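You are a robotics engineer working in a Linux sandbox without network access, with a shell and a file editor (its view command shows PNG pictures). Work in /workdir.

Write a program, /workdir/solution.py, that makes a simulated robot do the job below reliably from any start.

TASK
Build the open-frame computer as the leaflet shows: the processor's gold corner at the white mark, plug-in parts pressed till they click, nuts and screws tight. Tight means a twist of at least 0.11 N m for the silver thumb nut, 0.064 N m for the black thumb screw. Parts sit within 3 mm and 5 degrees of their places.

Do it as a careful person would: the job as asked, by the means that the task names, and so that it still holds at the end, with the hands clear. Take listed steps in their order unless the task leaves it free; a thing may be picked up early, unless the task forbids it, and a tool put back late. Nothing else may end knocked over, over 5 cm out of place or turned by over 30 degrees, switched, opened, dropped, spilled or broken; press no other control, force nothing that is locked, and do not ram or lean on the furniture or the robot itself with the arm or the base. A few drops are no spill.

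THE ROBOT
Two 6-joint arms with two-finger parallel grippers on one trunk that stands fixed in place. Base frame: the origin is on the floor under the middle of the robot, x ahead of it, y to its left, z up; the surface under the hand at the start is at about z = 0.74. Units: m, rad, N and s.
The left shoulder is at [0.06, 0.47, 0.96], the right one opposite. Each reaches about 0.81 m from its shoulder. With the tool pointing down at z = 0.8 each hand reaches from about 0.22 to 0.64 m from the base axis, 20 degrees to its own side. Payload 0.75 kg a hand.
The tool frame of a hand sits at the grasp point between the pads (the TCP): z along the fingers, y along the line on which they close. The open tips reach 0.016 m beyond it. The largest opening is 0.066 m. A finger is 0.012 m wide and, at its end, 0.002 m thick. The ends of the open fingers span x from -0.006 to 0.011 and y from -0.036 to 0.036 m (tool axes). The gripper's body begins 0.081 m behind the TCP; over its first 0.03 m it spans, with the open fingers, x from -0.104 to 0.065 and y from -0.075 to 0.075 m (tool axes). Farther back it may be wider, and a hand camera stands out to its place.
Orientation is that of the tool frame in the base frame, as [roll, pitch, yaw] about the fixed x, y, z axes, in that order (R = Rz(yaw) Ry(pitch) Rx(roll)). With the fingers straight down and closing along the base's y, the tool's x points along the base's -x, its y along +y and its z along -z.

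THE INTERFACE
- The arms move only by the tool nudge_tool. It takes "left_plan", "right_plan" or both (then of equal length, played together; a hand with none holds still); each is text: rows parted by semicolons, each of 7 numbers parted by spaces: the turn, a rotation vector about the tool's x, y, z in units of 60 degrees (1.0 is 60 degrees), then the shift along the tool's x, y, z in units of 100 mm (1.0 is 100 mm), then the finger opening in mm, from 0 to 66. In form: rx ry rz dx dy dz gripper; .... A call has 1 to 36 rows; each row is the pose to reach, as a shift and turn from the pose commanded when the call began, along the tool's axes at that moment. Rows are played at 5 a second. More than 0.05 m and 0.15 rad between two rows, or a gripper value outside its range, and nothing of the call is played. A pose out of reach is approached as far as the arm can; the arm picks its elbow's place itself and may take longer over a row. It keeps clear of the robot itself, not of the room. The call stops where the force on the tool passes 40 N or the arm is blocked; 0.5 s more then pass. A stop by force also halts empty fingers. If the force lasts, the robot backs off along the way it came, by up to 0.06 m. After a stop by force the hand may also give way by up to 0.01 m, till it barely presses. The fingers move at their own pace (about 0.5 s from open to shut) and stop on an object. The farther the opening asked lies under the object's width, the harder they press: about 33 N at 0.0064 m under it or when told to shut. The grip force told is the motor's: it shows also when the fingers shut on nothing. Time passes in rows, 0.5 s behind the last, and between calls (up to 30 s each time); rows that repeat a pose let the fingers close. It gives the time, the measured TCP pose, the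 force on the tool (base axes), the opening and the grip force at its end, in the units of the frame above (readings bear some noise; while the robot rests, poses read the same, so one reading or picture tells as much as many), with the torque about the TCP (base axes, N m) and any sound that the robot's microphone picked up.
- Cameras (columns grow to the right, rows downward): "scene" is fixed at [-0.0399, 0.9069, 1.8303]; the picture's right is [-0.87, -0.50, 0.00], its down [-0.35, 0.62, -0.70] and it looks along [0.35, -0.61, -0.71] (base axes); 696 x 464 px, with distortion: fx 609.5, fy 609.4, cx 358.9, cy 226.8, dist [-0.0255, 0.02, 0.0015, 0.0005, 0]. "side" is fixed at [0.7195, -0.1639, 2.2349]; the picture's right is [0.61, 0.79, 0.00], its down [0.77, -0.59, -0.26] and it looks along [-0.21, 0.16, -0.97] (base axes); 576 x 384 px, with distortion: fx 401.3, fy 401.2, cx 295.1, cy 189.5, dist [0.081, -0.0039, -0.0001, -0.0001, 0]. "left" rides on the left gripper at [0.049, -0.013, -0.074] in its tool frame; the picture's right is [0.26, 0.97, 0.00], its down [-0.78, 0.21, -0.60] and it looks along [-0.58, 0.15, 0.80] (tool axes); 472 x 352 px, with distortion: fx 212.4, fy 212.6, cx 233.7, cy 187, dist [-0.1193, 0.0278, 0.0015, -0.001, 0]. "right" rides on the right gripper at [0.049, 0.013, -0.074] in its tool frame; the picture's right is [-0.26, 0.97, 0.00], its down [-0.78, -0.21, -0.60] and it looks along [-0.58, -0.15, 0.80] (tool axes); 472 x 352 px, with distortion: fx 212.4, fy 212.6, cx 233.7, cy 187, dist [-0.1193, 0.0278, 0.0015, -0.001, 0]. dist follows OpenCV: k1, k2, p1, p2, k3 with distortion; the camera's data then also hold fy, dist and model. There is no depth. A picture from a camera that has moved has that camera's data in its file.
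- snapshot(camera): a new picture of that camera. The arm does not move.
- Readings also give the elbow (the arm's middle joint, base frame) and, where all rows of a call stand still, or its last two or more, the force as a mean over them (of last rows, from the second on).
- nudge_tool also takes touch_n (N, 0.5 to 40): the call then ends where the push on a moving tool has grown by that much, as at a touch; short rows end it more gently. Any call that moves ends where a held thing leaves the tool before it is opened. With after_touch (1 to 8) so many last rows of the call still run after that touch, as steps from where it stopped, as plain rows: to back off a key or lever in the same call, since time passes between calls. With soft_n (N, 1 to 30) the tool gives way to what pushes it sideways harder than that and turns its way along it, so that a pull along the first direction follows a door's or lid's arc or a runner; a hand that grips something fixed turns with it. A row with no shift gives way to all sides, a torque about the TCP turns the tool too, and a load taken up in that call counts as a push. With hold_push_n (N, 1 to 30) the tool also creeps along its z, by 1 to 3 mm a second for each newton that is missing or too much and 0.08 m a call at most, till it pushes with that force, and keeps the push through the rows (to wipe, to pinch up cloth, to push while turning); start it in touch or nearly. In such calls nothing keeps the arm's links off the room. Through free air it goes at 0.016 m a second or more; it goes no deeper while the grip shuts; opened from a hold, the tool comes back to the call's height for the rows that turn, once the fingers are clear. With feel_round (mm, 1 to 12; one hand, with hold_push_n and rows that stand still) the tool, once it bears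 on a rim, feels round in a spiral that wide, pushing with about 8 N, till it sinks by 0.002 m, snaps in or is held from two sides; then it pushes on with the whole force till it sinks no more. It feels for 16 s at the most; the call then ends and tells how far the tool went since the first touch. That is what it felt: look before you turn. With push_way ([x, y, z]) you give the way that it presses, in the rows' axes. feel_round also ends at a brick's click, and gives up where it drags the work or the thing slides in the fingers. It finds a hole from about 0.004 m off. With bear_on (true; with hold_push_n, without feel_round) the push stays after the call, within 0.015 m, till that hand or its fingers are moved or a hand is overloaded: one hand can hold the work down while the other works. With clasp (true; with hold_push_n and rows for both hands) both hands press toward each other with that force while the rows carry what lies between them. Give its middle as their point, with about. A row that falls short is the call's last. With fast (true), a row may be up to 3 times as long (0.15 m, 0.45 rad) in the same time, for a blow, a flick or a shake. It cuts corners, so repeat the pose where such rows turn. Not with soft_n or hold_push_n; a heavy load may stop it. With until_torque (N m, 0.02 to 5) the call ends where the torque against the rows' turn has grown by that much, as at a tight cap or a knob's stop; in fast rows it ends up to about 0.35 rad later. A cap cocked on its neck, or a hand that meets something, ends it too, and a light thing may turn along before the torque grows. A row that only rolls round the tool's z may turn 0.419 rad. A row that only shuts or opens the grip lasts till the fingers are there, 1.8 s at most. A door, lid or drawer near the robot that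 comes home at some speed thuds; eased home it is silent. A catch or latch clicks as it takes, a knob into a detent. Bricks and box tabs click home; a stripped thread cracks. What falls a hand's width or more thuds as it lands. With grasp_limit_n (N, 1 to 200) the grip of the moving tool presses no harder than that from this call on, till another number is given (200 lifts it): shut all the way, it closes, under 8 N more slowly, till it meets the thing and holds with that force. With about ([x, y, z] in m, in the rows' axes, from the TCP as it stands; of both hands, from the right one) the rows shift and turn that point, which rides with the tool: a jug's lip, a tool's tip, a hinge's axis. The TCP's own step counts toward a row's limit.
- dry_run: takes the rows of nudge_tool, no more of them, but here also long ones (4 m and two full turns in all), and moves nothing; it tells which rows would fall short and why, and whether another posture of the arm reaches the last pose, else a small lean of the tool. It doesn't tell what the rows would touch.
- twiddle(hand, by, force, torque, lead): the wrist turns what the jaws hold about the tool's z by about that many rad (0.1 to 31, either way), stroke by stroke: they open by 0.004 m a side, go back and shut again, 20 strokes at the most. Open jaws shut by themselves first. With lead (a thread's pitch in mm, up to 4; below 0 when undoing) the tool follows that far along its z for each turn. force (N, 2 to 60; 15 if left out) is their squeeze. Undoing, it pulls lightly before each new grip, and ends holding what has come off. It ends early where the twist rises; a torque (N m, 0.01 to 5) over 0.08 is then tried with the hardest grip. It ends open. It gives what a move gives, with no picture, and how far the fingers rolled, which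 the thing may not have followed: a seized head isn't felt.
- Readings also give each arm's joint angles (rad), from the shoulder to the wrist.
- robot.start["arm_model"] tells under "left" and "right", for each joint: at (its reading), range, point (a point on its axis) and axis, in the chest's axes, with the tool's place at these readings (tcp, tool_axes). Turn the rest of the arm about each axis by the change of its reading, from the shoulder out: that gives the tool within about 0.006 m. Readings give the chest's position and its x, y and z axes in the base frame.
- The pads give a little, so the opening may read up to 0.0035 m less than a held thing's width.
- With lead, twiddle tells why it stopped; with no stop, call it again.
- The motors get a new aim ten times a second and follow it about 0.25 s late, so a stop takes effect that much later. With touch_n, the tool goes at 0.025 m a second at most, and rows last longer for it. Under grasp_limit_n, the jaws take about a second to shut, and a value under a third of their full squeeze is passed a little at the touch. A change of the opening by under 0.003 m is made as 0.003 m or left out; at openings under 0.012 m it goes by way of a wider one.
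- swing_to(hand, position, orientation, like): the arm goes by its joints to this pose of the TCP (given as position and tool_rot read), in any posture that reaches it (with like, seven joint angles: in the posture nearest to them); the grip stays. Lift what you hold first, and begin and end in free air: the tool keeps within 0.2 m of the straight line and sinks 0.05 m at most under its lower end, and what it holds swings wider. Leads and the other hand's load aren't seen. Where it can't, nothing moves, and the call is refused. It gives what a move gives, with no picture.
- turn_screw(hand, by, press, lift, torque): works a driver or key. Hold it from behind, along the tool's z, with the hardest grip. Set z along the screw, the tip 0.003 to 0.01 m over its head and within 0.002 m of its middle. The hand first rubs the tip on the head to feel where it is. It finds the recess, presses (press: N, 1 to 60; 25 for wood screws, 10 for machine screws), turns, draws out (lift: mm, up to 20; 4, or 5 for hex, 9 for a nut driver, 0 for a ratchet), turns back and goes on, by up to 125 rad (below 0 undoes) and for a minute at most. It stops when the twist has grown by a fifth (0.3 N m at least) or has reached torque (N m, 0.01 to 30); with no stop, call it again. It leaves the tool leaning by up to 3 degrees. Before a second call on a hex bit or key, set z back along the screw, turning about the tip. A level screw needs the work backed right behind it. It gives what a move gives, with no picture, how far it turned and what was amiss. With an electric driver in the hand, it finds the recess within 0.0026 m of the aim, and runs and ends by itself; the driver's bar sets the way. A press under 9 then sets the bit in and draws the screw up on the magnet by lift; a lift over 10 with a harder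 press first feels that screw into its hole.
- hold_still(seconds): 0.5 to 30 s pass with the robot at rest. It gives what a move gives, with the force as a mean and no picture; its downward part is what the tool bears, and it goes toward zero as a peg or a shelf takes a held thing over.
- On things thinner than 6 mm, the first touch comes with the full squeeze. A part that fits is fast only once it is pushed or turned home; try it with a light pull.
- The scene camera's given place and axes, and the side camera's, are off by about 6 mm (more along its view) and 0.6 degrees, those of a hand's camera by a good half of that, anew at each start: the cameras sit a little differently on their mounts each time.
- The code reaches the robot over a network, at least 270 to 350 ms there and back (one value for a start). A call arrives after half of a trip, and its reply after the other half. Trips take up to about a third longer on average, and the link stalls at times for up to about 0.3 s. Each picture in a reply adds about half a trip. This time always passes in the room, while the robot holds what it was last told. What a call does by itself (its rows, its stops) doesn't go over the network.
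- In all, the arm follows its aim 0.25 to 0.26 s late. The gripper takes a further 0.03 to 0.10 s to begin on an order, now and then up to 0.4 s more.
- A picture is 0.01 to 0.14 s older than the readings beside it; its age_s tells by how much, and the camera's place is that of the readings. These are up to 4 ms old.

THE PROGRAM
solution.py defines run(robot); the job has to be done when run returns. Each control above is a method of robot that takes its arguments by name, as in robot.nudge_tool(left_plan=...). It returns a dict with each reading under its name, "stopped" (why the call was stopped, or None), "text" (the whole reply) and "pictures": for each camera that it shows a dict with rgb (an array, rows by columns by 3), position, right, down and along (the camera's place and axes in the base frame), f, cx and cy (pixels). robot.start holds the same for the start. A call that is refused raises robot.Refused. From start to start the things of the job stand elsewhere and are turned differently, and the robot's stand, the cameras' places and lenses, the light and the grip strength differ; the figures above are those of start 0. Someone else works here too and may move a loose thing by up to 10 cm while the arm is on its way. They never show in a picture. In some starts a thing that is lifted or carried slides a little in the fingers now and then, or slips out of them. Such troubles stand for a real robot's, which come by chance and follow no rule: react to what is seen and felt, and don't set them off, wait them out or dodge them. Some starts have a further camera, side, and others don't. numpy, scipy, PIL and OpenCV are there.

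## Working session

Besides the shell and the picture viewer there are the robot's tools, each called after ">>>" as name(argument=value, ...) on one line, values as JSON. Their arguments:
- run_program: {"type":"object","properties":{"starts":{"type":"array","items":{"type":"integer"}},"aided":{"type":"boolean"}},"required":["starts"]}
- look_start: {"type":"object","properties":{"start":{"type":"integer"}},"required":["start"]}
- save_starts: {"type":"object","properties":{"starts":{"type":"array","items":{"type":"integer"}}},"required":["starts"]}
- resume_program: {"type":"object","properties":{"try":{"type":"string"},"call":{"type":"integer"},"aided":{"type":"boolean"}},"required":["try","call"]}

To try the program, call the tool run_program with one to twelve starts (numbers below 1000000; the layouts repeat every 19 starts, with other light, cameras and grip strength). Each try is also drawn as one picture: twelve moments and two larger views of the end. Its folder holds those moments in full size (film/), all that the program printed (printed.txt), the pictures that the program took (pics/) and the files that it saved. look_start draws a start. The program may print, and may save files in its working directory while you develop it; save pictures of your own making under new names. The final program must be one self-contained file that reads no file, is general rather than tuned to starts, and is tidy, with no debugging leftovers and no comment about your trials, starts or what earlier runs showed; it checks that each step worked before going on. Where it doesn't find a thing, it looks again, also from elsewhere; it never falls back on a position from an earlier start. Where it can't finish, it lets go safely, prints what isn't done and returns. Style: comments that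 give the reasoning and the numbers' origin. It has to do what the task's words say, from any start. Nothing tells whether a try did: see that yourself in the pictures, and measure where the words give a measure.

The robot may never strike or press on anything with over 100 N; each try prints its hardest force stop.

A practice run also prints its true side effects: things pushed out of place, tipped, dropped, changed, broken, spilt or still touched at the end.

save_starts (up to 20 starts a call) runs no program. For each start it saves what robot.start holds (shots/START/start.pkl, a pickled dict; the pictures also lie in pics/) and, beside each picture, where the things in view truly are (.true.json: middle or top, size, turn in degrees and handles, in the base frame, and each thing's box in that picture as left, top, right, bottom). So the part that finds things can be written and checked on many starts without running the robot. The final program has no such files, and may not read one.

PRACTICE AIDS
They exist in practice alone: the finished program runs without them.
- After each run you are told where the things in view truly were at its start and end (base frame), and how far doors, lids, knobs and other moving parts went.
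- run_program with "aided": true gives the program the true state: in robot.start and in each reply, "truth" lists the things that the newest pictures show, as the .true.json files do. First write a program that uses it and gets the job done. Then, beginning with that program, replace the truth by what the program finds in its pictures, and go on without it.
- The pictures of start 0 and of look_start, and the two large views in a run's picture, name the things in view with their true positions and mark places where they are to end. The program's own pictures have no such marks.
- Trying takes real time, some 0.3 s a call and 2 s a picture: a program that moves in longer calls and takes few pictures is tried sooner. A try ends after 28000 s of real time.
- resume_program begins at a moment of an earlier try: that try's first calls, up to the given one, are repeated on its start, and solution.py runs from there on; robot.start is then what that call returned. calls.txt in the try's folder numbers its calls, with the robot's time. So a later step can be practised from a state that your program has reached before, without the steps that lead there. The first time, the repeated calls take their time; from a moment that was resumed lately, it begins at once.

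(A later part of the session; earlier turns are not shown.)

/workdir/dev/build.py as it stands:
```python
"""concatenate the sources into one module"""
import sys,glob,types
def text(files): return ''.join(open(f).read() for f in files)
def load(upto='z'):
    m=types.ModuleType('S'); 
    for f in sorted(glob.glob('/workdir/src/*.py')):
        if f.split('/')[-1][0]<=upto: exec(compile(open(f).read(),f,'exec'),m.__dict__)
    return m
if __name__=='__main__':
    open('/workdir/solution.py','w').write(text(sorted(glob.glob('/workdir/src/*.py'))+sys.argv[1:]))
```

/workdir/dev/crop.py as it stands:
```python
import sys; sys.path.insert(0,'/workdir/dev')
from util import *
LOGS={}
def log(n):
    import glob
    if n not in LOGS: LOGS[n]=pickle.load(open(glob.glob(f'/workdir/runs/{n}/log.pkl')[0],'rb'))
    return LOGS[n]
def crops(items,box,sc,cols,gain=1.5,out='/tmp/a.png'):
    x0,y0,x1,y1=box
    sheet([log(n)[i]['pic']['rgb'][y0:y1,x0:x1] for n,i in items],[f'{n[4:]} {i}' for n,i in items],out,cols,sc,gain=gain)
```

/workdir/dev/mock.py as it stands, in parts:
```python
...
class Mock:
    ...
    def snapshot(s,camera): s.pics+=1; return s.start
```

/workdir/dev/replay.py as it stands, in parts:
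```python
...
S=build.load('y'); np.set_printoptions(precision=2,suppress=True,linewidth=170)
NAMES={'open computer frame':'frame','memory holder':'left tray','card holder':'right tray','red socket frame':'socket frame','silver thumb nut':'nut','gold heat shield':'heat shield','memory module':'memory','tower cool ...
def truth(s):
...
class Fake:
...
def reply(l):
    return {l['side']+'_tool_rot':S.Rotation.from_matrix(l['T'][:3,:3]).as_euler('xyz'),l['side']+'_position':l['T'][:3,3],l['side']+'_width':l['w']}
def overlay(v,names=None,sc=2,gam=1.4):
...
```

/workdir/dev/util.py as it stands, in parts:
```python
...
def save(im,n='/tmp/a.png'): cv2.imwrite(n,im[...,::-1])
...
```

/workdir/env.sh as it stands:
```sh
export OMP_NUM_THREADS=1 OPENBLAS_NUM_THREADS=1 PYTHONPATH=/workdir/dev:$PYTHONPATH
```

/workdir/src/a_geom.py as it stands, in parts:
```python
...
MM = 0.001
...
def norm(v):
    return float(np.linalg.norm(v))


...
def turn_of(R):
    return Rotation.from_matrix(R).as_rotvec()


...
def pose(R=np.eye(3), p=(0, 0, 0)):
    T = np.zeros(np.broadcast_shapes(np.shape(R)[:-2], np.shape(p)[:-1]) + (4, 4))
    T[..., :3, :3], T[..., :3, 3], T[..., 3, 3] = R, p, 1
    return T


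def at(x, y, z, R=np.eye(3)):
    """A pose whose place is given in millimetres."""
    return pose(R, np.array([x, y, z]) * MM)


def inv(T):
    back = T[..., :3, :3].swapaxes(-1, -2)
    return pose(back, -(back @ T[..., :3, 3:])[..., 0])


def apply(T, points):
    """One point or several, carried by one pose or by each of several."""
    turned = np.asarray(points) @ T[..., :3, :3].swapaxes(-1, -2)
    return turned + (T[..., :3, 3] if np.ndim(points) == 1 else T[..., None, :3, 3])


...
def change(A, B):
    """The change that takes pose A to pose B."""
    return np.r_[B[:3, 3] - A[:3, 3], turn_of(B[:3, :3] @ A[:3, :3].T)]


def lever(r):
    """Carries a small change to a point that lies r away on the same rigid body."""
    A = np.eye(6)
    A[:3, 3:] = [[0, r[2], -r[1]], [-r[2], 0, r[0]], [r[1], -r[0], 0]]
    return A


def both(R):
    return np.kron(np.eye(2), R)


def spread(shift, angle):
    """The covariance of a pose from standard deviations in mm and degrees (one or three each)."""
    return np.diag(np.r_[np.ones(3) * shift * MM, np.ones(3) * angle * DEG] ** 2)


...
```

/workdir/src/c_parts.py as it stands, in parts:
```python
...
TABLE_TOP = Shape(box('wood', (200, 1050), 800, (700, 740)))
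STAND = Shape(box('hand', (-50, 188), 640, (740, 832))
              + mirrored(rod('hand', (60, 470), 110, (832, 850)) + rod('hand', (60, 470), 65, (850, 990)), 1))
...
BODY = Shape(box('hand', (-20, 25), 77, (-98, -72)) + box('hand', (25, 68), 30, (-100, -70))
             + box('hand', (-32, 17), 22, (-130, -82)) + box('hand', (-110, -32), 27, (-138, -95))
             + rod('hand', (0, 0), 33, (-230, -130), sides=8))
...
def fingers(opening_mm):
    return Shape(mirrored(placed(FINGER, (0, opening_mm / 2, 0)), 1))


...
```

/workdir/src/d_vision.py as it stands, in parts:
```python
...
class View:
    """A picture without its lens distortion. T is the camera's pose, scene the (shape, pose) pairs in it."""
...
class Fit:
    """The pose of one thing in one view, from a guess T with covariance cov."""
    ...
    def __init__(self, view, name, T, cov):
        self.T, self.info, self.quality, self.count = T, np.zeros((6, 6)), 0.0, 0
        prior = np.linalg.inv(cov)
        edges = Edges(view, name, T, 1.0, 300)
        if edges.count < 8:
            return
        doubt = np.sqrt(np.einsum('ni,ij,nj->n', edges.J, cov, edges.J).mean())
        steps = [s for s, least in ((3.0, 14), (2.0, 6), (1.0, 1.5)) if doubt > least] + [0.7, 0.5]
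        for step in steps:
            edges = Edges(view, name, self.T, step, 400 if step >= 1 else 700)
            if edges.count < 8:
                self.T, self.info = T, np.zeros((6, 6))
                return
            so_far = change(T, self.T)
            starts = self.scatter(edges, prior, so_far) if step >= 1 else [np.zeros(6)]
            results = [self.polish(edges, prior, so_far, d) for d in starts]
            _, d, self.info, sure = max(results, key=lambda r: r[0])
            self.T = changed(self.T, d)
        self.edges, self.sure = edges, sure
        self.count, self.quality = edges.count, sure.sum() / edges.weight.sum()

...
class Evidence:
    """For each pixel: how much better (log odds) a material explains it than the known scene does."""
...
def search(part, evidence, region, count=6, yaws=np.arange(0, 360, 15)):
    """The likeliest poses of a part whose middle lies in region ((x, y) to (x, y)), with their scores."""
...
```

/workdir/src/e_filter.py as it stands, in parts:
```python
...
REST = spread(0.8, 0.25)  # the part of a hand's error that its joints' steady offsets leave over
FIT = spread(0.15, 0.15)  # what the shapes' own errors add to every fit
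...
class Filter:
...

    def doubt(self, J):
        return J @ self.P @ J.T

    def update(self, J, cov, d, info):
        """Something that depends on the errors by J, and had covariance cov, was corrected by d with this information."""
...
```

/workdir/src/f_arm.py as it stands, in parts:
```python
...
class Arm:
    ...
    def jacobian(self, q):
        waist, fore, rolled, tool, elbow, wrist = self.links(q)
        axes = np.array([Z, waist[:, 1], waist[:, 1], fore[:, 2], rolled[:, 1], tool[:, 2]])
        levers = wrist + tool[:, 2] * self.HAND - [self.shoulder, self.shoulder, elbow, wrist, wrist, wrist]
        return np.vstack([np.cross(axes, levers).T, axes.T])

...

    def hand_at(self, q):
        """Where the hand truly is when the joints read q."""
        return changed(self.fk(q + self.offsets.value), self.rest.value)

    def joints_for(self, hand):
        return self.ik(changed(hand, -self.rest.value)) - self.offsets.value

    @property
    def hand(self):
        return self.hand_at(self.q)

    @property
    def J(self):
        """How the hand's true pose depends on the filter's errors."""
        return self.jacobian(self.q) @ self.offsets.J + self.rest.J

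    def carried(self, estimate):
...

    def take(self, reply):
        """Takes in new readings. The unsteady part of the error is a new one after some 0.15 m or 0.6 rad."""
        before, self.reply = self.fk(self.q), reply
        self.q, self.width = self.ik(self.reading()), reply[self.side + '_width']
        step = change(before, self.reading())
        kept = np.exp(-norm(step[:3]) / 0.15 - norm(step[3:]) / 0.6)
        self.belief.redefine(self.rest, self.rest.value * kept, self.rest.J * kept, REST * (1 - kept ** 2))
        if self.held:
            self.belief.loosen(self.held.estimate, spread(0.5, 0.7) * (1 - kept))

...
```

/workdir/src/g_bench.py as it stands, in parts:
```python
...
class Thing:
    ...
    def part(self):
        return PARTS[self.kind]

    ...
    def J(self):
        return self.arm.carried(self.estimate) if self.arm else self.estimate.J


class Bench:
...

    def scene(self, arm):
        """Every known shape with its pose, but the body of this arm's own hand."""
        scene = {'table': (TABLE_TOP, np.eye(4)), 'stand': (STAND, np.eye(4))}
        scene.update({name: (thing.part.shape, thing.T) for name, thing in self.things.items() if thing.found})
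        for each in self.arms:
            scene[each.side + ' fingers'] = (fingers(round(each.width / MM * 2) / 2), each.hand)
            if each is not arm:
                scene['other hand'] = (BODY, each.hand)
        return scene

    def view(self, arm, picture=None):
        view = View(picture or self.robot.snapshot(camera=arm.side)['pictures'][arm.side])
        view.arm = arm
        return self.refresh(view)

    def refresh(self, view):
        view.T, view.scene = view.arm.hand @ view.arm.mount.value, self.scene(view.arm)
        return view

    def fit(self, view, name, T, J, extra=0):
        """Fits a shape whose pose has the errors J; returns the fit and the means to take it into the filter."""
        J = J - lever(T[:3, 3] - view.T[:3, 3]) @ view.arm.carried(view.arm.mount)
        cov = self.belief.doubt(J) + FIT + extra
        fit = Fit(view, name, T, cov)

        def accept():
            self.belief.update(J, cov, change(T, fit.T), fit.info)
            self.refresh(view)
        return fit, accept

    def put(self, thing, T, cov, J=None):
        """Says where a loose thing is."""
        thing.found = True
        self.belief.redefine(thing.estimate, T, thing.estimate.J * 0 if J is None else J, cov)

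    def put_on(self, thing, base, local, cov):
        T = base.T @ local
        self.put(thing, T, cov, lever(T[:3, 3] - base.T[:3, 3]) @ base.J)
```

View /tmp/a.png

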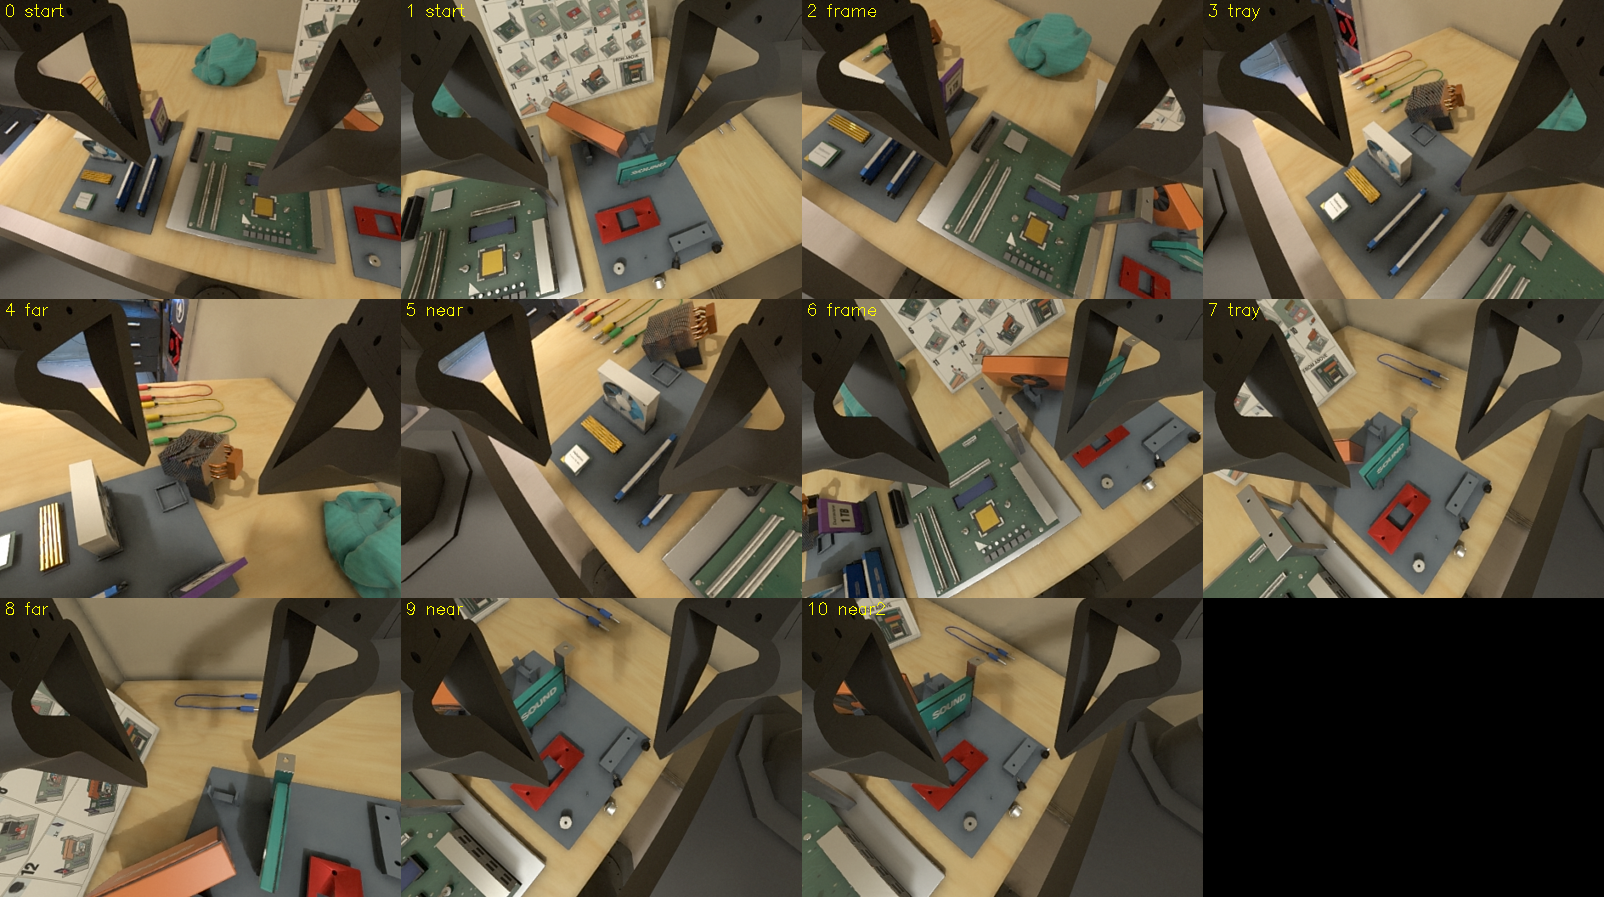

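```bash
cd /workdir; . ./env.sh; python3 - <<'E'
s=open('src/f_arm.py').read()
old=s[s.index("    @property\n    def J(self):"):s.index("    def take(self, reply):")]
new='''    def errors(self, q):
        """How the hand's true pose depends on the filter's errors."""
        return self.jacobian(q) @ self.offsets.J + self.rest.J

    def carried(self, estimate, q):
        """The same for something that rides with the hand."""
        R = self.hand_at(q)[:3, :3]
        return lever(R @ estimate.value[:3, 3]) @ self.errors(q) + both(R) @ estimate.J

'''
open('src/f_arm.py','w').write(s.replace(old,new))
s=open('src/g_bench.py').read()
s=s.replace("self.arm.carried(self.estimate) if","self.arm.carried(self.estimate, self.arm.q) if")
old=s[s.index("    def scene(self, arm):"):s.index("    def put(self, thing")]
new='''    def view(self, arm, picture=None):
        view = View(picture or self.robot.snapshot(camera=arm.side)['pictures'][arm.side])
        view.arm, view.q, view.postures = arm, arm.q, [(each, each.q, each.width) for each in self.arms]
        return self.refresh(view)

    def refresh(self, view):
        """Gives a view the latest poses: of its camera, and of every known shape but its own hand's body."""
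        view.T = view.arm.hand_at(view.q) @ view.arm.mount.value
        view.scene = {'table': (TABLE_TOP, np.eye(4)), 'stand': (STAND, np.eye(4))}
        view.scene.update({name: (thing.part.shape, thing.T) for name, thing in self.things.items() if thing.found})
        for arm, q, width in view.postures:
            view.scene[arm.side + ' fingers'] = (fingers(round(width / MM * 2) / 2), arm.hand_at(q))
            if arm is not view.arm:
                view.scene['other hand'] = (BODY, arm.hand_at(q))
        return view

    def fit(self, view, name, J):
        """Fits a shape whose pose has the errors J; returns the fit and the means to take it into the filter."""
        T = self.refresh(view).scene[name][1]
        carry = lever(T[:3, 3] - view.T[:3, 3])
        J = J - carry @ view.arm.carried(view.arm.mount, view.q)
        # The filter no longer holds the unsteady error of a hand that has moved on since the picture.
        cov = self.belief.doubt(J) + FIT + (0 if view.q is view.arm.q else 2 * carry @ REST @ carry.T)
        fit = Fit(view, name, T, cov)
        return fit, lambda: self.belief.update(J, cov, change(T, fit.T), fit.info)

    def track(self, thing, view, least=0.16):
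        """Corrects a thing's pose by a view, if it fits there; returns the fit."""
        fit, accept = self.fit(view, thing.name, thing.J)
        if fit.quality > least:
            accept()
        return fit

    def track_fingers(self, view):
        """The fingers in a hand's own picture tell how its camera sits."""
        fit, accept = self.fit(view, view.arm.side + ' fingers', view.arm.errors(view.q))
        if fit.quality > 0.2:
            accept()
        return fit

'''
open('src/g_bench.py','w').write(s.replace(old,new))
E
cat > src/i_find.py <<'E'


# ----------------------------------------------------------------------------------------------
# Finding things.
# ----------------------------------------------------------------------------------------------

# Where each part stands in its holder, if it is there.
HOLDERS = {
    'processor': ('left tray', at(-115, 55, 14)), 'heat shield': ('left tray', at(-55, 55, 6)),
    'memory 1': ('left tray', at(-50, -40, 6)), 'memory 2': ('left tray', at(-50, -88, 6)),
    'disk': ('left tray', at(100, -75, 6)), 'socket frame': ('right tray', at(-50, 45, 14)),
    'sound card': ('right tray', at(20.1, -8.2, 7)), 'fan': ('left tray', at(10, 50, 6)),
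    'cooler': ('left tray', at(114.5, 50, 6)), 'graphics card': ('right tray', at(90.6, 23.9, 7))}


class Finder(Mover):
    def weigh(self, thing, T, cov, views):
        """Fits a guess in these views, one after another; returns how much speaks for it, and the pose."""
        merit = 0
        for view in views:
            view.scene[thing.name] = (thing.part.shape, T)
            fit = Fit(view, thing.name, T, cov + spread(1.5, 0.5))
            del view.scene[thing.name]
            if fit.count:
                T, cov = fit.T, np.linalg.inv(np.linalg.inv(cov + spread(1.5, 0.5)) + fit.info)
                merit += fit.sure.sum() - 0.15 * fit.edges.weight.sum()
        return merit, T

    def guesses(self, thing, evidence, region, count=5, yaws=np.arange(0, 360, 15)):
        shape, out = thing.part.shape, []
        for score, T in search(thing.part, evidence, region, count, yaws):
            seen = [e.score(shape, T[None])[1][0] for e in evidence]
            views = [evidence[k].view for k in np.argsort(seen)[::-1][:2] if seen[k] > 0]
            merit, fitted = self.weigh(thing, T, spread(0.12 * shape.radius / MM + 1, 8), views)
            out.append((score, merit, T, fitted))
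        return out
E
cat > dev/logs.py <<'E'
from replay import *
def folder(n): return glob.glob(f'/workdir/runs/011_start{n}')[0] if n==3 or n>=10 else f'/workdir/runs/010_start{n}'
def load(n):
    B=S.Finder(Fake(n)); L=pickle.load(open(folder(n)+'/log.pkl','rb')); return B,L
def step(B,l):
    arm=B.arms[l['side']=='right']; o=B.arms[l['side']=='left']
    arm.take(reply(l)); return B.view(arm,l['pic'])
def err(A,B_,shape=None):
    c=np.zeros(3) if shape is None else shape.centre
    return np.r_[(S.apply(A,c)-S.apply(B_,c))*1e3,np.degrees(S.norm(S.turn_of(A[:3,:3]@B_[:3,:3].T)))]
E
cat > /tmp/f1.py <<'E'
from logs import *
for n in map(int,sys.argv[1:]):
    B,L=load(n); TR=truth(n); t0=time.time(); V={}
    for l in L:
        v=V[l['side'][0]+l['tag']]=step(B,l)
        if l['tag'] in('start','frame'): f=B.track_fingers(v)
    for name,vs,reg in(('frame',['lstart','lframe'],((.28,-.2),(.55,.2))),('left tray',['ltray','lnear'],((.28,.12),(.55,.5))),('right tray',['rtray','rframe'],((.28,-.5),(.55,-.12)))):
        th=B.things[name]; ev=[S.Evidence(B.refresh(V[k])) for k in vs]
        G=S.search(th.part,ev,reg,3,np.arange(-45,46,15))
        print(n,name,[(round(float(g[0]),2),err(g[1],TR[name],th.part.shape)) for g in G[:2]] if name in TR else G[0][0])
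        B.put(th,G[0][1],S.spread(np.array([25,25,.3]),np.array([.1,.1,5])))
        q=[B.track(th,V[k],.13).quality for k in vs+(['rframe','rstart'] if name=='frame' else [])]
        print('     ',np.array(q),err(th.T,TR[name],th.part.shape) if name in TR else '')
    print(time.time()-t0)
E
python3 /tmp/f1.py 0 1 2 3 4 5 6 7 8 9 > /tmp/o1 & python3 /tmp/f1.py 10 11 12 13 14 15 16 17 18 > /tmp/o2; wait; cat /tmp/o1 /tmp/o2 | sed 's/array//g' | paste - - - - - - - | sed 's/  */ /g' | cut -c1-520
```

```text
0 frame [(3.29, ([ 15.05, -12.69, 0. , 3.84])), (2.38, ([ 39.67, -11.04, 0. , 17.69]))]	 [0.61 0.62 0.61 0.59] [-2.85 0.29 0.01 2.25]	0 left tray 2.6397348654703565	 [0.54 0.63] 	0 right tray [(2.58, ([ 4.32, 10.52, 0. , 4.9 ])), (2.02, ([-45.52, -42.61, 0. , 77.64]))]	 [0.62 0.55] [ 5.22 0.14 -0.05 1.37]	5.372845888137817
1 frame [(3.17, ([6.02, 7.31, 0. , 0.97])), (2.95, ([-65.7 , 3.49, 0. , 7.26]))]	 [0.62 0.6 0.56 0.52] [ 1.44 -0.79 0.01 0.17]	1 left tray [(3.23, ([-15.88, 2.23, 0. , 7.13])), (2.39, ([-14.66, -16.77, 0. , 18.78]))]	 [0.49 0.55] [ 1.59 -1.71 -0.07 0.28]	1 right tray 1.1382733308491197	 [0.56 0.19] 	4.822834253311157
2 frame [(3.45, ([-13.64, 26.2 , 0. , 8.56])), (3.41, ([-82.17, 12.4 , 0. , 4.58]))]	 [0.61 0.63 0.58 0.56] [7.76 0.47 0.01 0.25]	2 left tray 3.723079629978204	 [0.52 0.56] 	2 right tray [(2.38, ([ 0.83, 11.51, 0. , 6.33])), (2.04, ([ 5.6 , 57.51, 0. , 19.67]))]	 [0.61 0.71] [10.37 -2.05 -0.07 0.11]	4.629723787307739
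3 frame [(3.05, ([15.7 , 4.58, 0. , 0.92])), (2.32, ([23.67, 34.54, 0. , 59.86]))]	 [0.53 0.57 0.59 0.52] [-1.75 -3.04 0.01 0.19]	3 left tray 2.9723248372748383	 [0.46 0.42] 	3 right tray [(3.01, ([0.1 , 2.7 , 0. , 1.21])), (2.4, ([19.33, 9.02, 0. , 24.76]))]	 [0.61 0.71] [ 0.53 -2.52 -0.07 0.3 ]	4.70508885383606
4 frame [(3.92, ([-0.4 , 5.73, 0. , 1.24])), (2.66, ([-83.97, 28.8 , 0. , 11.44]))]	 [0.65 0.64 0.6 0.56] [-2. -1.14 0. 0.38]	4 left tray 3.08950198047853	 [0.48 0.49] 	4 right tray [(2.83, ([-2.32, 1.33, 0. , 0.97])), (2.27, ([-14.23, -24.54, 0. , 17.84]))]	 [0.63 0.56] [-1.48 -3.14 -0.1 0.37]	4.65037989616394
5 frame [(3.57, ([-5.52, -2.59, 0. , 2.43])), (3.19, ([-79.97, 1.82, 0. , 3.94]))]	 [0.66 0.63 0.62 0.56] [-2.11 -1.12 -0. 0.19]	5 left tray [(3.79, ([-0.74, -8.42, 0. , 3.11])), (3.37, ([-1.96, 29.73, 0. , 18.57]))]	 [0.45 0.51] [ 4.22 -4.26 -0.11 0.04]	5 right tray 1.793735636708683	 [0.66 0.57] 	4.656357049942017
6 frame [(2.88, ([ 8.4 , 19.08, 0. , 2.34])), (2.22, ([ 3.76, 26.61, 0. , 78.78]))]	 [0.58 0.64 0.55 0.58] [ 4.43 -0.76 0.02 1.48]	6 left tray 3.206687393887353	 [0.59 0.54] 	6 right tray [(3.07, ([-0.55, 17.49, 0. , 0.41])), (2.78, ([-3.41, 57.16, 0. , 19.37]))]	 [0.61 0.55] [ 4.38 -2.32 -0.05 0.59]	4.7636613845825195
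7 frame [(2.49, ([ 3.39, -7.2 , 0. , 3.7 ])), (2.04, ([27.3 , -7.9 , 0. , 16.41]))]	 [0.58 0.63 0.61 0.56] [-6.32 1.67 0.01 0.4 ]	7 left tray 2.7043483813992526	 [0.6 0.53] 	7 right tray [(2.41, ([-8.28, 8.5 , 0. , 2.47])), (1.89, ([-60.31, -44.77, 0. , 72.78]))]	 [0.64 0.57] [-3.96 -0.86 -0.05 0.24]	5.050610542297363
8 frame [(2.6, ([ 12.76, -15.46, 0. , 0.73])), (1.96, ([ 12.54, 122.11, 0. , 0.65]))]	 [0.58 0.64 0.59 0.55] [-5.82 -1.85 0.02 0.56]	8 left tray 3.088306558678075	 [0.55 0.56] 	8 right tray [(2.88, ([-9.8 , 6.04, 0. , 4.24])), (2.22, ([-54.1 , -43.95, 0. , 73.26]))]	 [0.59 0.54] [ 0.04 -1.7 -0.13 0.58]	4.824624061584473
9 frame [(3.09, ([ 3.33, -4.19, 0. , 4.76])), (2.22, ([ 8.54, 26.37, 0. , 75.11]))]	 [0.55 0.58 0.58 0.57] [-3.73 2.37 0. 1.36]	9 left tray 3.311353065400716	 [0.57 0.54] 	9 right tray [(2.76, ([2.09, 5.23, 0. , 0.75])), (2.39, ([-55.2 , -36.49, 0. , 71.75]))]	 [0.64 0.66] [ 2.78 -0.52 -0.05 0.74]	4.8071370124816895
10 frame [(3.11, ([-10.16, -4.07, 0. , 9.9 ])), (3.1, ([-90.37, -11.89, 0. , 5.46]))]	 [0.64 0.67 0.6 0.59] [-5.44 3.92 -0. 0.79]	10 left tray 3.2092243465177344	 [0.5 0.54] 	10 right tray [(2.08, ([-0.56, 9.44, 0. , 8.04])), (1.94, ([-21.45, -20.16, 0. , 79.92]))]	 [0.57 0.56] [-0.04 -0.55 -0.06 0.21]	5.252344608306885
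11 frame [(3.68, ([10.71, -4.76, 0. , 0.35])), (2.7, ([-78.42, -10.71, 0. , 8.91]))]	 [0.62 0.63 0.53 0.6 ] [-5.64 1.08 0.01 0.48]	11 left tray 3.190515607064189	 [0.59 0.57] 	11 right tray [(2.09, ([-8.58, 6.07, 0. , 3.2 ])), (1.75, ([-11.34, -24.35, 0. , 20.33]))]	 [0.55 0.57] [-1.71 -0.2 -0.1 0.52]	5.028505325317383
12 frame [(3.47, ([9.77, 6.31, 0. , 2.79])), (2.42, ([12.1 , 20.28, 0. , 71.74]))]	 [0.59 0.58 0.63 0.62] [-3.09 -4.25 0.01 0.16]	12 left tray [(3.16, ([-10.4 , -5.47, 0. , 3.61])), (2.56, ([-16.67, 17.58, 0. , 15.15]))]	 [0.55 0.44] [-0.67 -4.43 -0.13 0.64]	12 right tray 2.2035529370516627	 [0.68 0.64] 	5.0173680782318115
13 frame [(3.43, ([ -6.56, -19.17, 0. , 0.34])), (2.97, ([-92.17, -26.15, 0. , 3.27]))]	 [0.61 0.61 0.55 0.54] [-4.94 2.77 -0. 0.43]	13 left tray 3.0456454102370083	 [0.56 0.61] 	13 right tray [(2.45, ([-5.48, 7.44, 0. , 0.4 ])), (1.8, ([-30.87, 15.81, 0. , 17.85]))]	 [0.6 0.51] [-4.09 0.75 -0.06 0.15]	5.280308246612549
14 frame [(3.26, ([-7.15, 8.66, 0. , 1.13])), (2.47, ([ 14.51, -23.23, 0. , 21.51]))]	 [0.59 0.61 0.61 0.56] [-0.08 -4.11 -0.01 0.18]	14 left tray 2.901579034476942	 [0.41 0.46] 	14 right tray [(3.02, ([-2.07, -9.03, 0. , 1.29])), (2.45, ([-0.51, 21.08, 0. , 17.74]))]	 [0.53 0.63] [ 1.66 -5.07 -0.08 0.02]	5.339035987854004
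15 frame [(2.46, ([ -2.31, -11.4 , 0. , 2.08])), (1.93, ([ -7.99, 128.88, 0. , 1.52]))]	 [0.55 0.63 0.57 0.56] [-2.17 -1.23 -0.01 0.2 ]	15 left tray 2.8168430827765794	 [0.57 0.52] 	15 right tray [(2.25, ([-0.45, 4.13, 0. , 5.68])), (1.69, ([ -1.88, -15.73, 0. , 16.63]))]	 [0.62 0.56] [-0.52 -2.61 -0.06 0.1 ]	5.339052438735962
16 frame [(3.75, ([ 6.13, -5.96, 0. , 2.03])), (2.87, ([13.19, 8.13, 0. , 69.69]))]	 [0.59 0.61 0.59 0.57] [-2.57 1.2 0.01 0.74]	16 left tray 2.885184783671632	 [0.58 0.51] 	16 right tray [(2.64, ([-4.2 , 5.06, 0. , 3.03])), (2.09, ([ -7.29, -25.78, 0. , 14.54]))]	 [0.65 0.57] [ 3.59 1.25 -0.09 0.73]	5.366073369979858
17 frame [(3.82, ([-16.12, -6.09, 0. , 4.5 ])), (3.43, ([-77. , -20.36, 0. , 13.83]))]	 [0.62 0.65 0.57 0.58] [ 0.81 1.44 -0.01 0.4 ]	17 left tray [(3.26, ([-7.63, 0.48, 0. , 2.48])), (2.76, ([-21.09, 7.73, 0. , 20. ]))]	 [0.42 0.47] [ 3.97 1.69 -0.08 0.3 ]	17 right tray 2.949011999427709	 [0.39 0.49] 	5.001144886016846
18 frame [(3.71, ([-9.27, -4.16, 0. , 0.31])), (3.05, ([-27.75, -4.47, 0. , 28.74]))]	 [0.56 0.59 0.6 0.6 ] [ 3.22 0.36 -0.01 0.35]	18 left tray [(3.31, ([-7.28, -0.37, 0. , 3.26])), (2.82, ([-8.76, 8.96, 0. , 20.63]))]	 [0.37 0.37] [ 0.88 2.91 -0.09 0.4 ]	18 right tray 3.021780564742459	 [0.4 0.48] 	5.039642810821533
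```

```bash
cd /workdir; . ./env.sh; python3 - <<'E'
s=open('src/e_filter.py').read()
s=s.replace("    def doubt(self, J):","""    def saved(self):
        return self.P.copy(), [e.value for e in self.estimates]

    def restore(self, saved):
        self.P = saved[0].copy()
        for e, value in zip(self.estimates, saved[1]):
            e.value = value

    def doubt(self, J):""")
open('src/e_filter.py','w').write(s)
s=open('src/i_find.py').read()
s=s[:s.index("class Finder")]+'''class Finder(Mover):
    def weigh(self, thing, T, cov, evidence, J=None):
        """Tries a guess in the views that show most of it. Returns how well edges and colours agree, and the filter after it."""
        before, shape = self.belief.saved(), thing.part.shape
        self.put(thing, T, cov, J)
        seen = np.array([e.score(shape, T[None])[1][0] for e in evidence])
        order = [k for k in np.argsort(-seen)[:3] if seen[k] > 0.2 * seen.max()]
        fits = [self.track(thing, evidence[k].view, 0.1) for k in order]
        gain, pixels = np.sum([e.score(shape, (e.T @ inv(self.refresh(e.view).T) @ thing.T)[None]) for e in evidence], 0)[:, 0]
        weight = np.array([fit.weight for fit in fits])
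        edges = np.array([fit.quality for fit in fits]) @ weight / (weight.sum() + 10)
        after, T = self.belief.saved(), thing.T
        self.belief.restore(before)
        thing.found = False
        return edges, gain / (pixels + 30), after, T, weight.sum()
'''
open('src/i_find.py','w').write(s)
s=open('src/d_vision.py').read()
s=s.replace("self.T, self.info, self.quality, self.count = T, np.zeros((6, 6)), 0.0, 0","self.T, self.info, self.quality, self.weight = T, np.zeros((6, 6)), 0.0, 0.0")
s=s.replace("""        self.edges, self.sure = edges, sure
        self.count, self.quality = edges.count, sure.sum() / edges.weight.sum()""","""        self.weight = edges.weight.sum()
        self.quality = sure.sum() / self.weight""")
open('src/d_vision.py','w').write(s)
E
cat > /tmp/f2.py <<'E'
from logs import *
for n in map(int,sys.argv[1:]):
    B,L=load(n); TR=truth(n); t0=time.time(); V={}
    for l in L:
        v=V[l['side'][0]+l['tag']]=step(B,l)
        if l['tag'] in('start','frame'): f=B.track_fingers(v)
    for name,vs,reg in(('frame',['lstart','lframe'],((.28,-.2),(.55,.2))),('left tray',['ltray','lnear'],((.28,.12),(.55,.5))),('right tray',['rtray','rframe'],((.28,-.5),(.55,-.12)))):
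        th=B.things[name]; ev=[S.Evidence(B.refresh(V[k])) for k in vs]
        G=S.search(th.part,ev,reg,3,np.arange(-45,46,15))
        B.put(th,G[0][1],S.spread(np.array([25,25,.3]),np.array([.1,.1,5])))
        q=[B.track(th,V[k],.13).quality for k in vs+(['rframe','rstart'] if name=='frame' else [])]
    for k in('lfar','rfar','rnear','rnear2','lnear','ltray','rtray'):
        for name in('frame',k[0].replace('l','left').replace('r','right')+' tray'): B.track(B.things[name],V[k],.25)
    pickle.dump(B.belief.saved(),open(f'/tmp/st{n}.pkl','wb'))
    ev={s:[S.Evidence(B.refresh(v)) for k,v in V.items() if k[0]==s and k[1:]!='start'] for s in 'lr'}
    o=[]
    for name,(tr,loc) in S.HOLDERS.items():
        th=B.things[name]; b=B.things[tr]; T=b.T@loc
        e,c,after,T,w=B.weigh(th,T,S.spread(1.2,1.5),ev[tr[0]],S.lever(T[:3,3]-b.T[:3,3])@b.J)
        there=min(S.norm(S.apply(TR[k],th.part.shape.centre)-S.apply(T,th.part.shape.centre)) for k in TR if k[:4]==name[:4])<.02
        o.append('%s%4.2f %4.1f'%(' ' if there else '*',e,c))
        if there: B.belief.restore(after); th.found=True
    print('%2d'%n,' |'.join(o),round(time.time()-t0))
E
python3 /tmp/f2.py 0 1 2 3 4 5 6 7 8 9 > /tmp/o1 & python3 /tmp/f2.py 10 11 12 13 14 15 16 17 18 > /tmp/o2; wait; echo "cpu shield mem mem disk red sound fan cooler gpu"; cat /tmp/o1 /tmp/o2
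```

```text
cpu shield mem mem disk red sound fan cooler gpu
 0  0.32  0.9 | 0.29  1.3 | 0.58  1.6 | 0.52  1.0 | 0.37  1.5 | 0.54  2.8 | 0.61  1.5 | 0.46  2.7 |*0.04 -1.9 |*0.02 -1.2 13
 1  0.33  1.5 | 0.25  2.6 | 0.61  1.0 | 0.64  1.3 | 0.39  1.3 | 0.49  2.9 | 0.61  1.8 | 0.46  2.5 |*0.10 -1.0 |*0.03 -1.7 12
 2  0.39  1.5 | 0.30  2.6 | 0.53  1.7 | 0.61  1.0 | 0.48  1.5 | 0.60  2.9 | 0.55  1.7 |*0.22 -2.1 | 0.49  1.2 |*0.06 -0.5 12
 3  0.32  0.6 | 0.27  1.6 | 0.51  0.8 | 0.42  1.4 | 0.37  1.3 | 0.54  2.9 | 0.59  1.5 | 0.37  2.6 |*0.11  0.4 |*0.04 -0.2 10
 4  0.39  0.4 | 0.32  1.1 | 0.57  1.6 | 0.47  1.7 | 0.44  1.8 | 0.50  2.6 | 0.60  1.8 | 0.51  2.5 |*0.12 -0.0 |*0.04 -1.4 12
 5  0.33  0.0 | 0.25  2.7 | 0.67  1.1 | 0.69  1.3 | 0.51  1.2 | 0.57  2.9 | 0.59  1.8 | 0.53  2.3 |*0.09 -1.0 |*0.05 -1.4 12
 6  0.41  0.1 | 0.30  1.1 | 0.55  0.7 | 0.61  1.4 | 0.43  1.9 | 0.58  2.8 | 0.56  1.8 |*0.08 -2.6 | 0.47  1.1 |*0.05 -0.3 13
 7  0.38  1.4 | 0.27  1.3 | 0.53  1.6 | 0.60  1.4 | 0.46  1.5 | 0.59  2.8 | 0.60  1.6 | 0.49  2.6 |*0.09 -0.9 |*0.04 -1.3 12
 8  0.35  0.6 | 0.30  0.7 | 0.54  2.1 | 0.57  1.0 | 0.44  1.5 | 0.55  2.8 | 0.58  1.6 |*0.09 -2.6 | 0.49  1.3 |*0.03 -0.2 12
 9  0.30 -0.1 | 0.28  1.3 | 0.52  1.6 | 0.45  1.4 | 0.32  2.4 | 0.62  2.8 | 0.58  1.4 | 0.39  2.0 |*0.07 -1.4 |*0.04 -0.3 12
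10  0.40  0.6 | 0.32  1.2 | 0.59  1.5 | 0.54  1.7 | 0.41  1.4 | 0.57  2.9 | 0.58  1.6 |*0.22 -2.7 | 0.50  1.4 | 0.43  2.1 13
11  0.35  0.3 | 0.31  1.1 | 0.56  1.0 | 0.54  1.3 | 0.39  1.5 | 0.50  2.8 | 0.58  1.5 | 0.45  2.5 |*0.07 -0.9 | 0.43  2.3 12
12  0.32 -0.0 | 0.28  1.1 | 0.46  0.9 | 0.47  1.3 | 0.39  1.6 | 0.65  2.7 | 0.61  1.5 | 0.46  2.3 |*0.09 -0.4 |*0.03 -1.2 11
13  0.42  1.0 | 0.29  1.4 | 0.57  1.1 | 0.52  1.9 | 0.32  1.0 | 0.53  2.8 | 0.61  1.7 | 0.46  2.5 |*0.08 -1.2 |*0.04 -0.1 11
14  0.40  1.1 | 0.25  1.5 | 0.57  1.8 | 0.56  1.4 | 0.44  1.5 | 0.58  2.8 | 0.56  1.5 | 0.44  2.4 |*0.10 -0.3 |*0.07  0.7 11
15  0.40  1.0 | 0.28  2.1 | 0.60  1.3 | 0.53  1.6 | 0.43  1.1 | 0.64  2.8 | 0.57  1.1 | 0.43  2.3 |*0.10 -0.2 |*0.05 -0.4 12
16  0.39  1.0 | 0.25  1.9 | 0.56  1.1 | 0.57  1.9 | 0.36  1.5 | 0.49  2.8 | 0.60  1.5 | 0.49  2.5 |*0.07 -0.9 |*0.06  0.3 12
17  0.40  0.8 | 0.25  1.6 | 0.62  1.8 | 0.56  1.4 | 0.40  1.8 |*0.03 -2.9 |*0.03 -2.0 | 0.44  2.3 |*0.08 -0.8 |*0.08 -1.0 12
18  0.33  0.2 | 0.41  0.7 | 0.53  1.4 | 0.48  1.5 | 0.28  1.7 |*0.11 -1.7 |*0.01 -2.2 | 0.36  2.3 |*0.10 -0.6 |*0.05 -1.3 12
```

```bash
cd /workdir; . ./env.sh; cat > /tmp/f3.py <<'E'
from logs import *
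n=17
B,L=load(n); TR=truth(n); V={}
for l in L:
    v=V[l['side'][0]+l['tag']]=step(B,l)
B.belief.restore(pickle.load(open(f'/tmp/st{n}.pkl','rb')))
for k in('frame','left tray','right tray'): B.things[k].found=True
print(B.things['right tray'].T)
save(np.hstack([overlay(B.refresh(V[k]),['right tray'],1) for k in('rtray','rframe','rnear')]))
E
python3 /tmp/f3.py
```

```text
[[ 1.    0.    0.    0.31]
 [-0.    1.   -0.   -0.25]
 [-0.    0.    1.    0.74]
 [ 0.    0.    0.    1.  ]]
```

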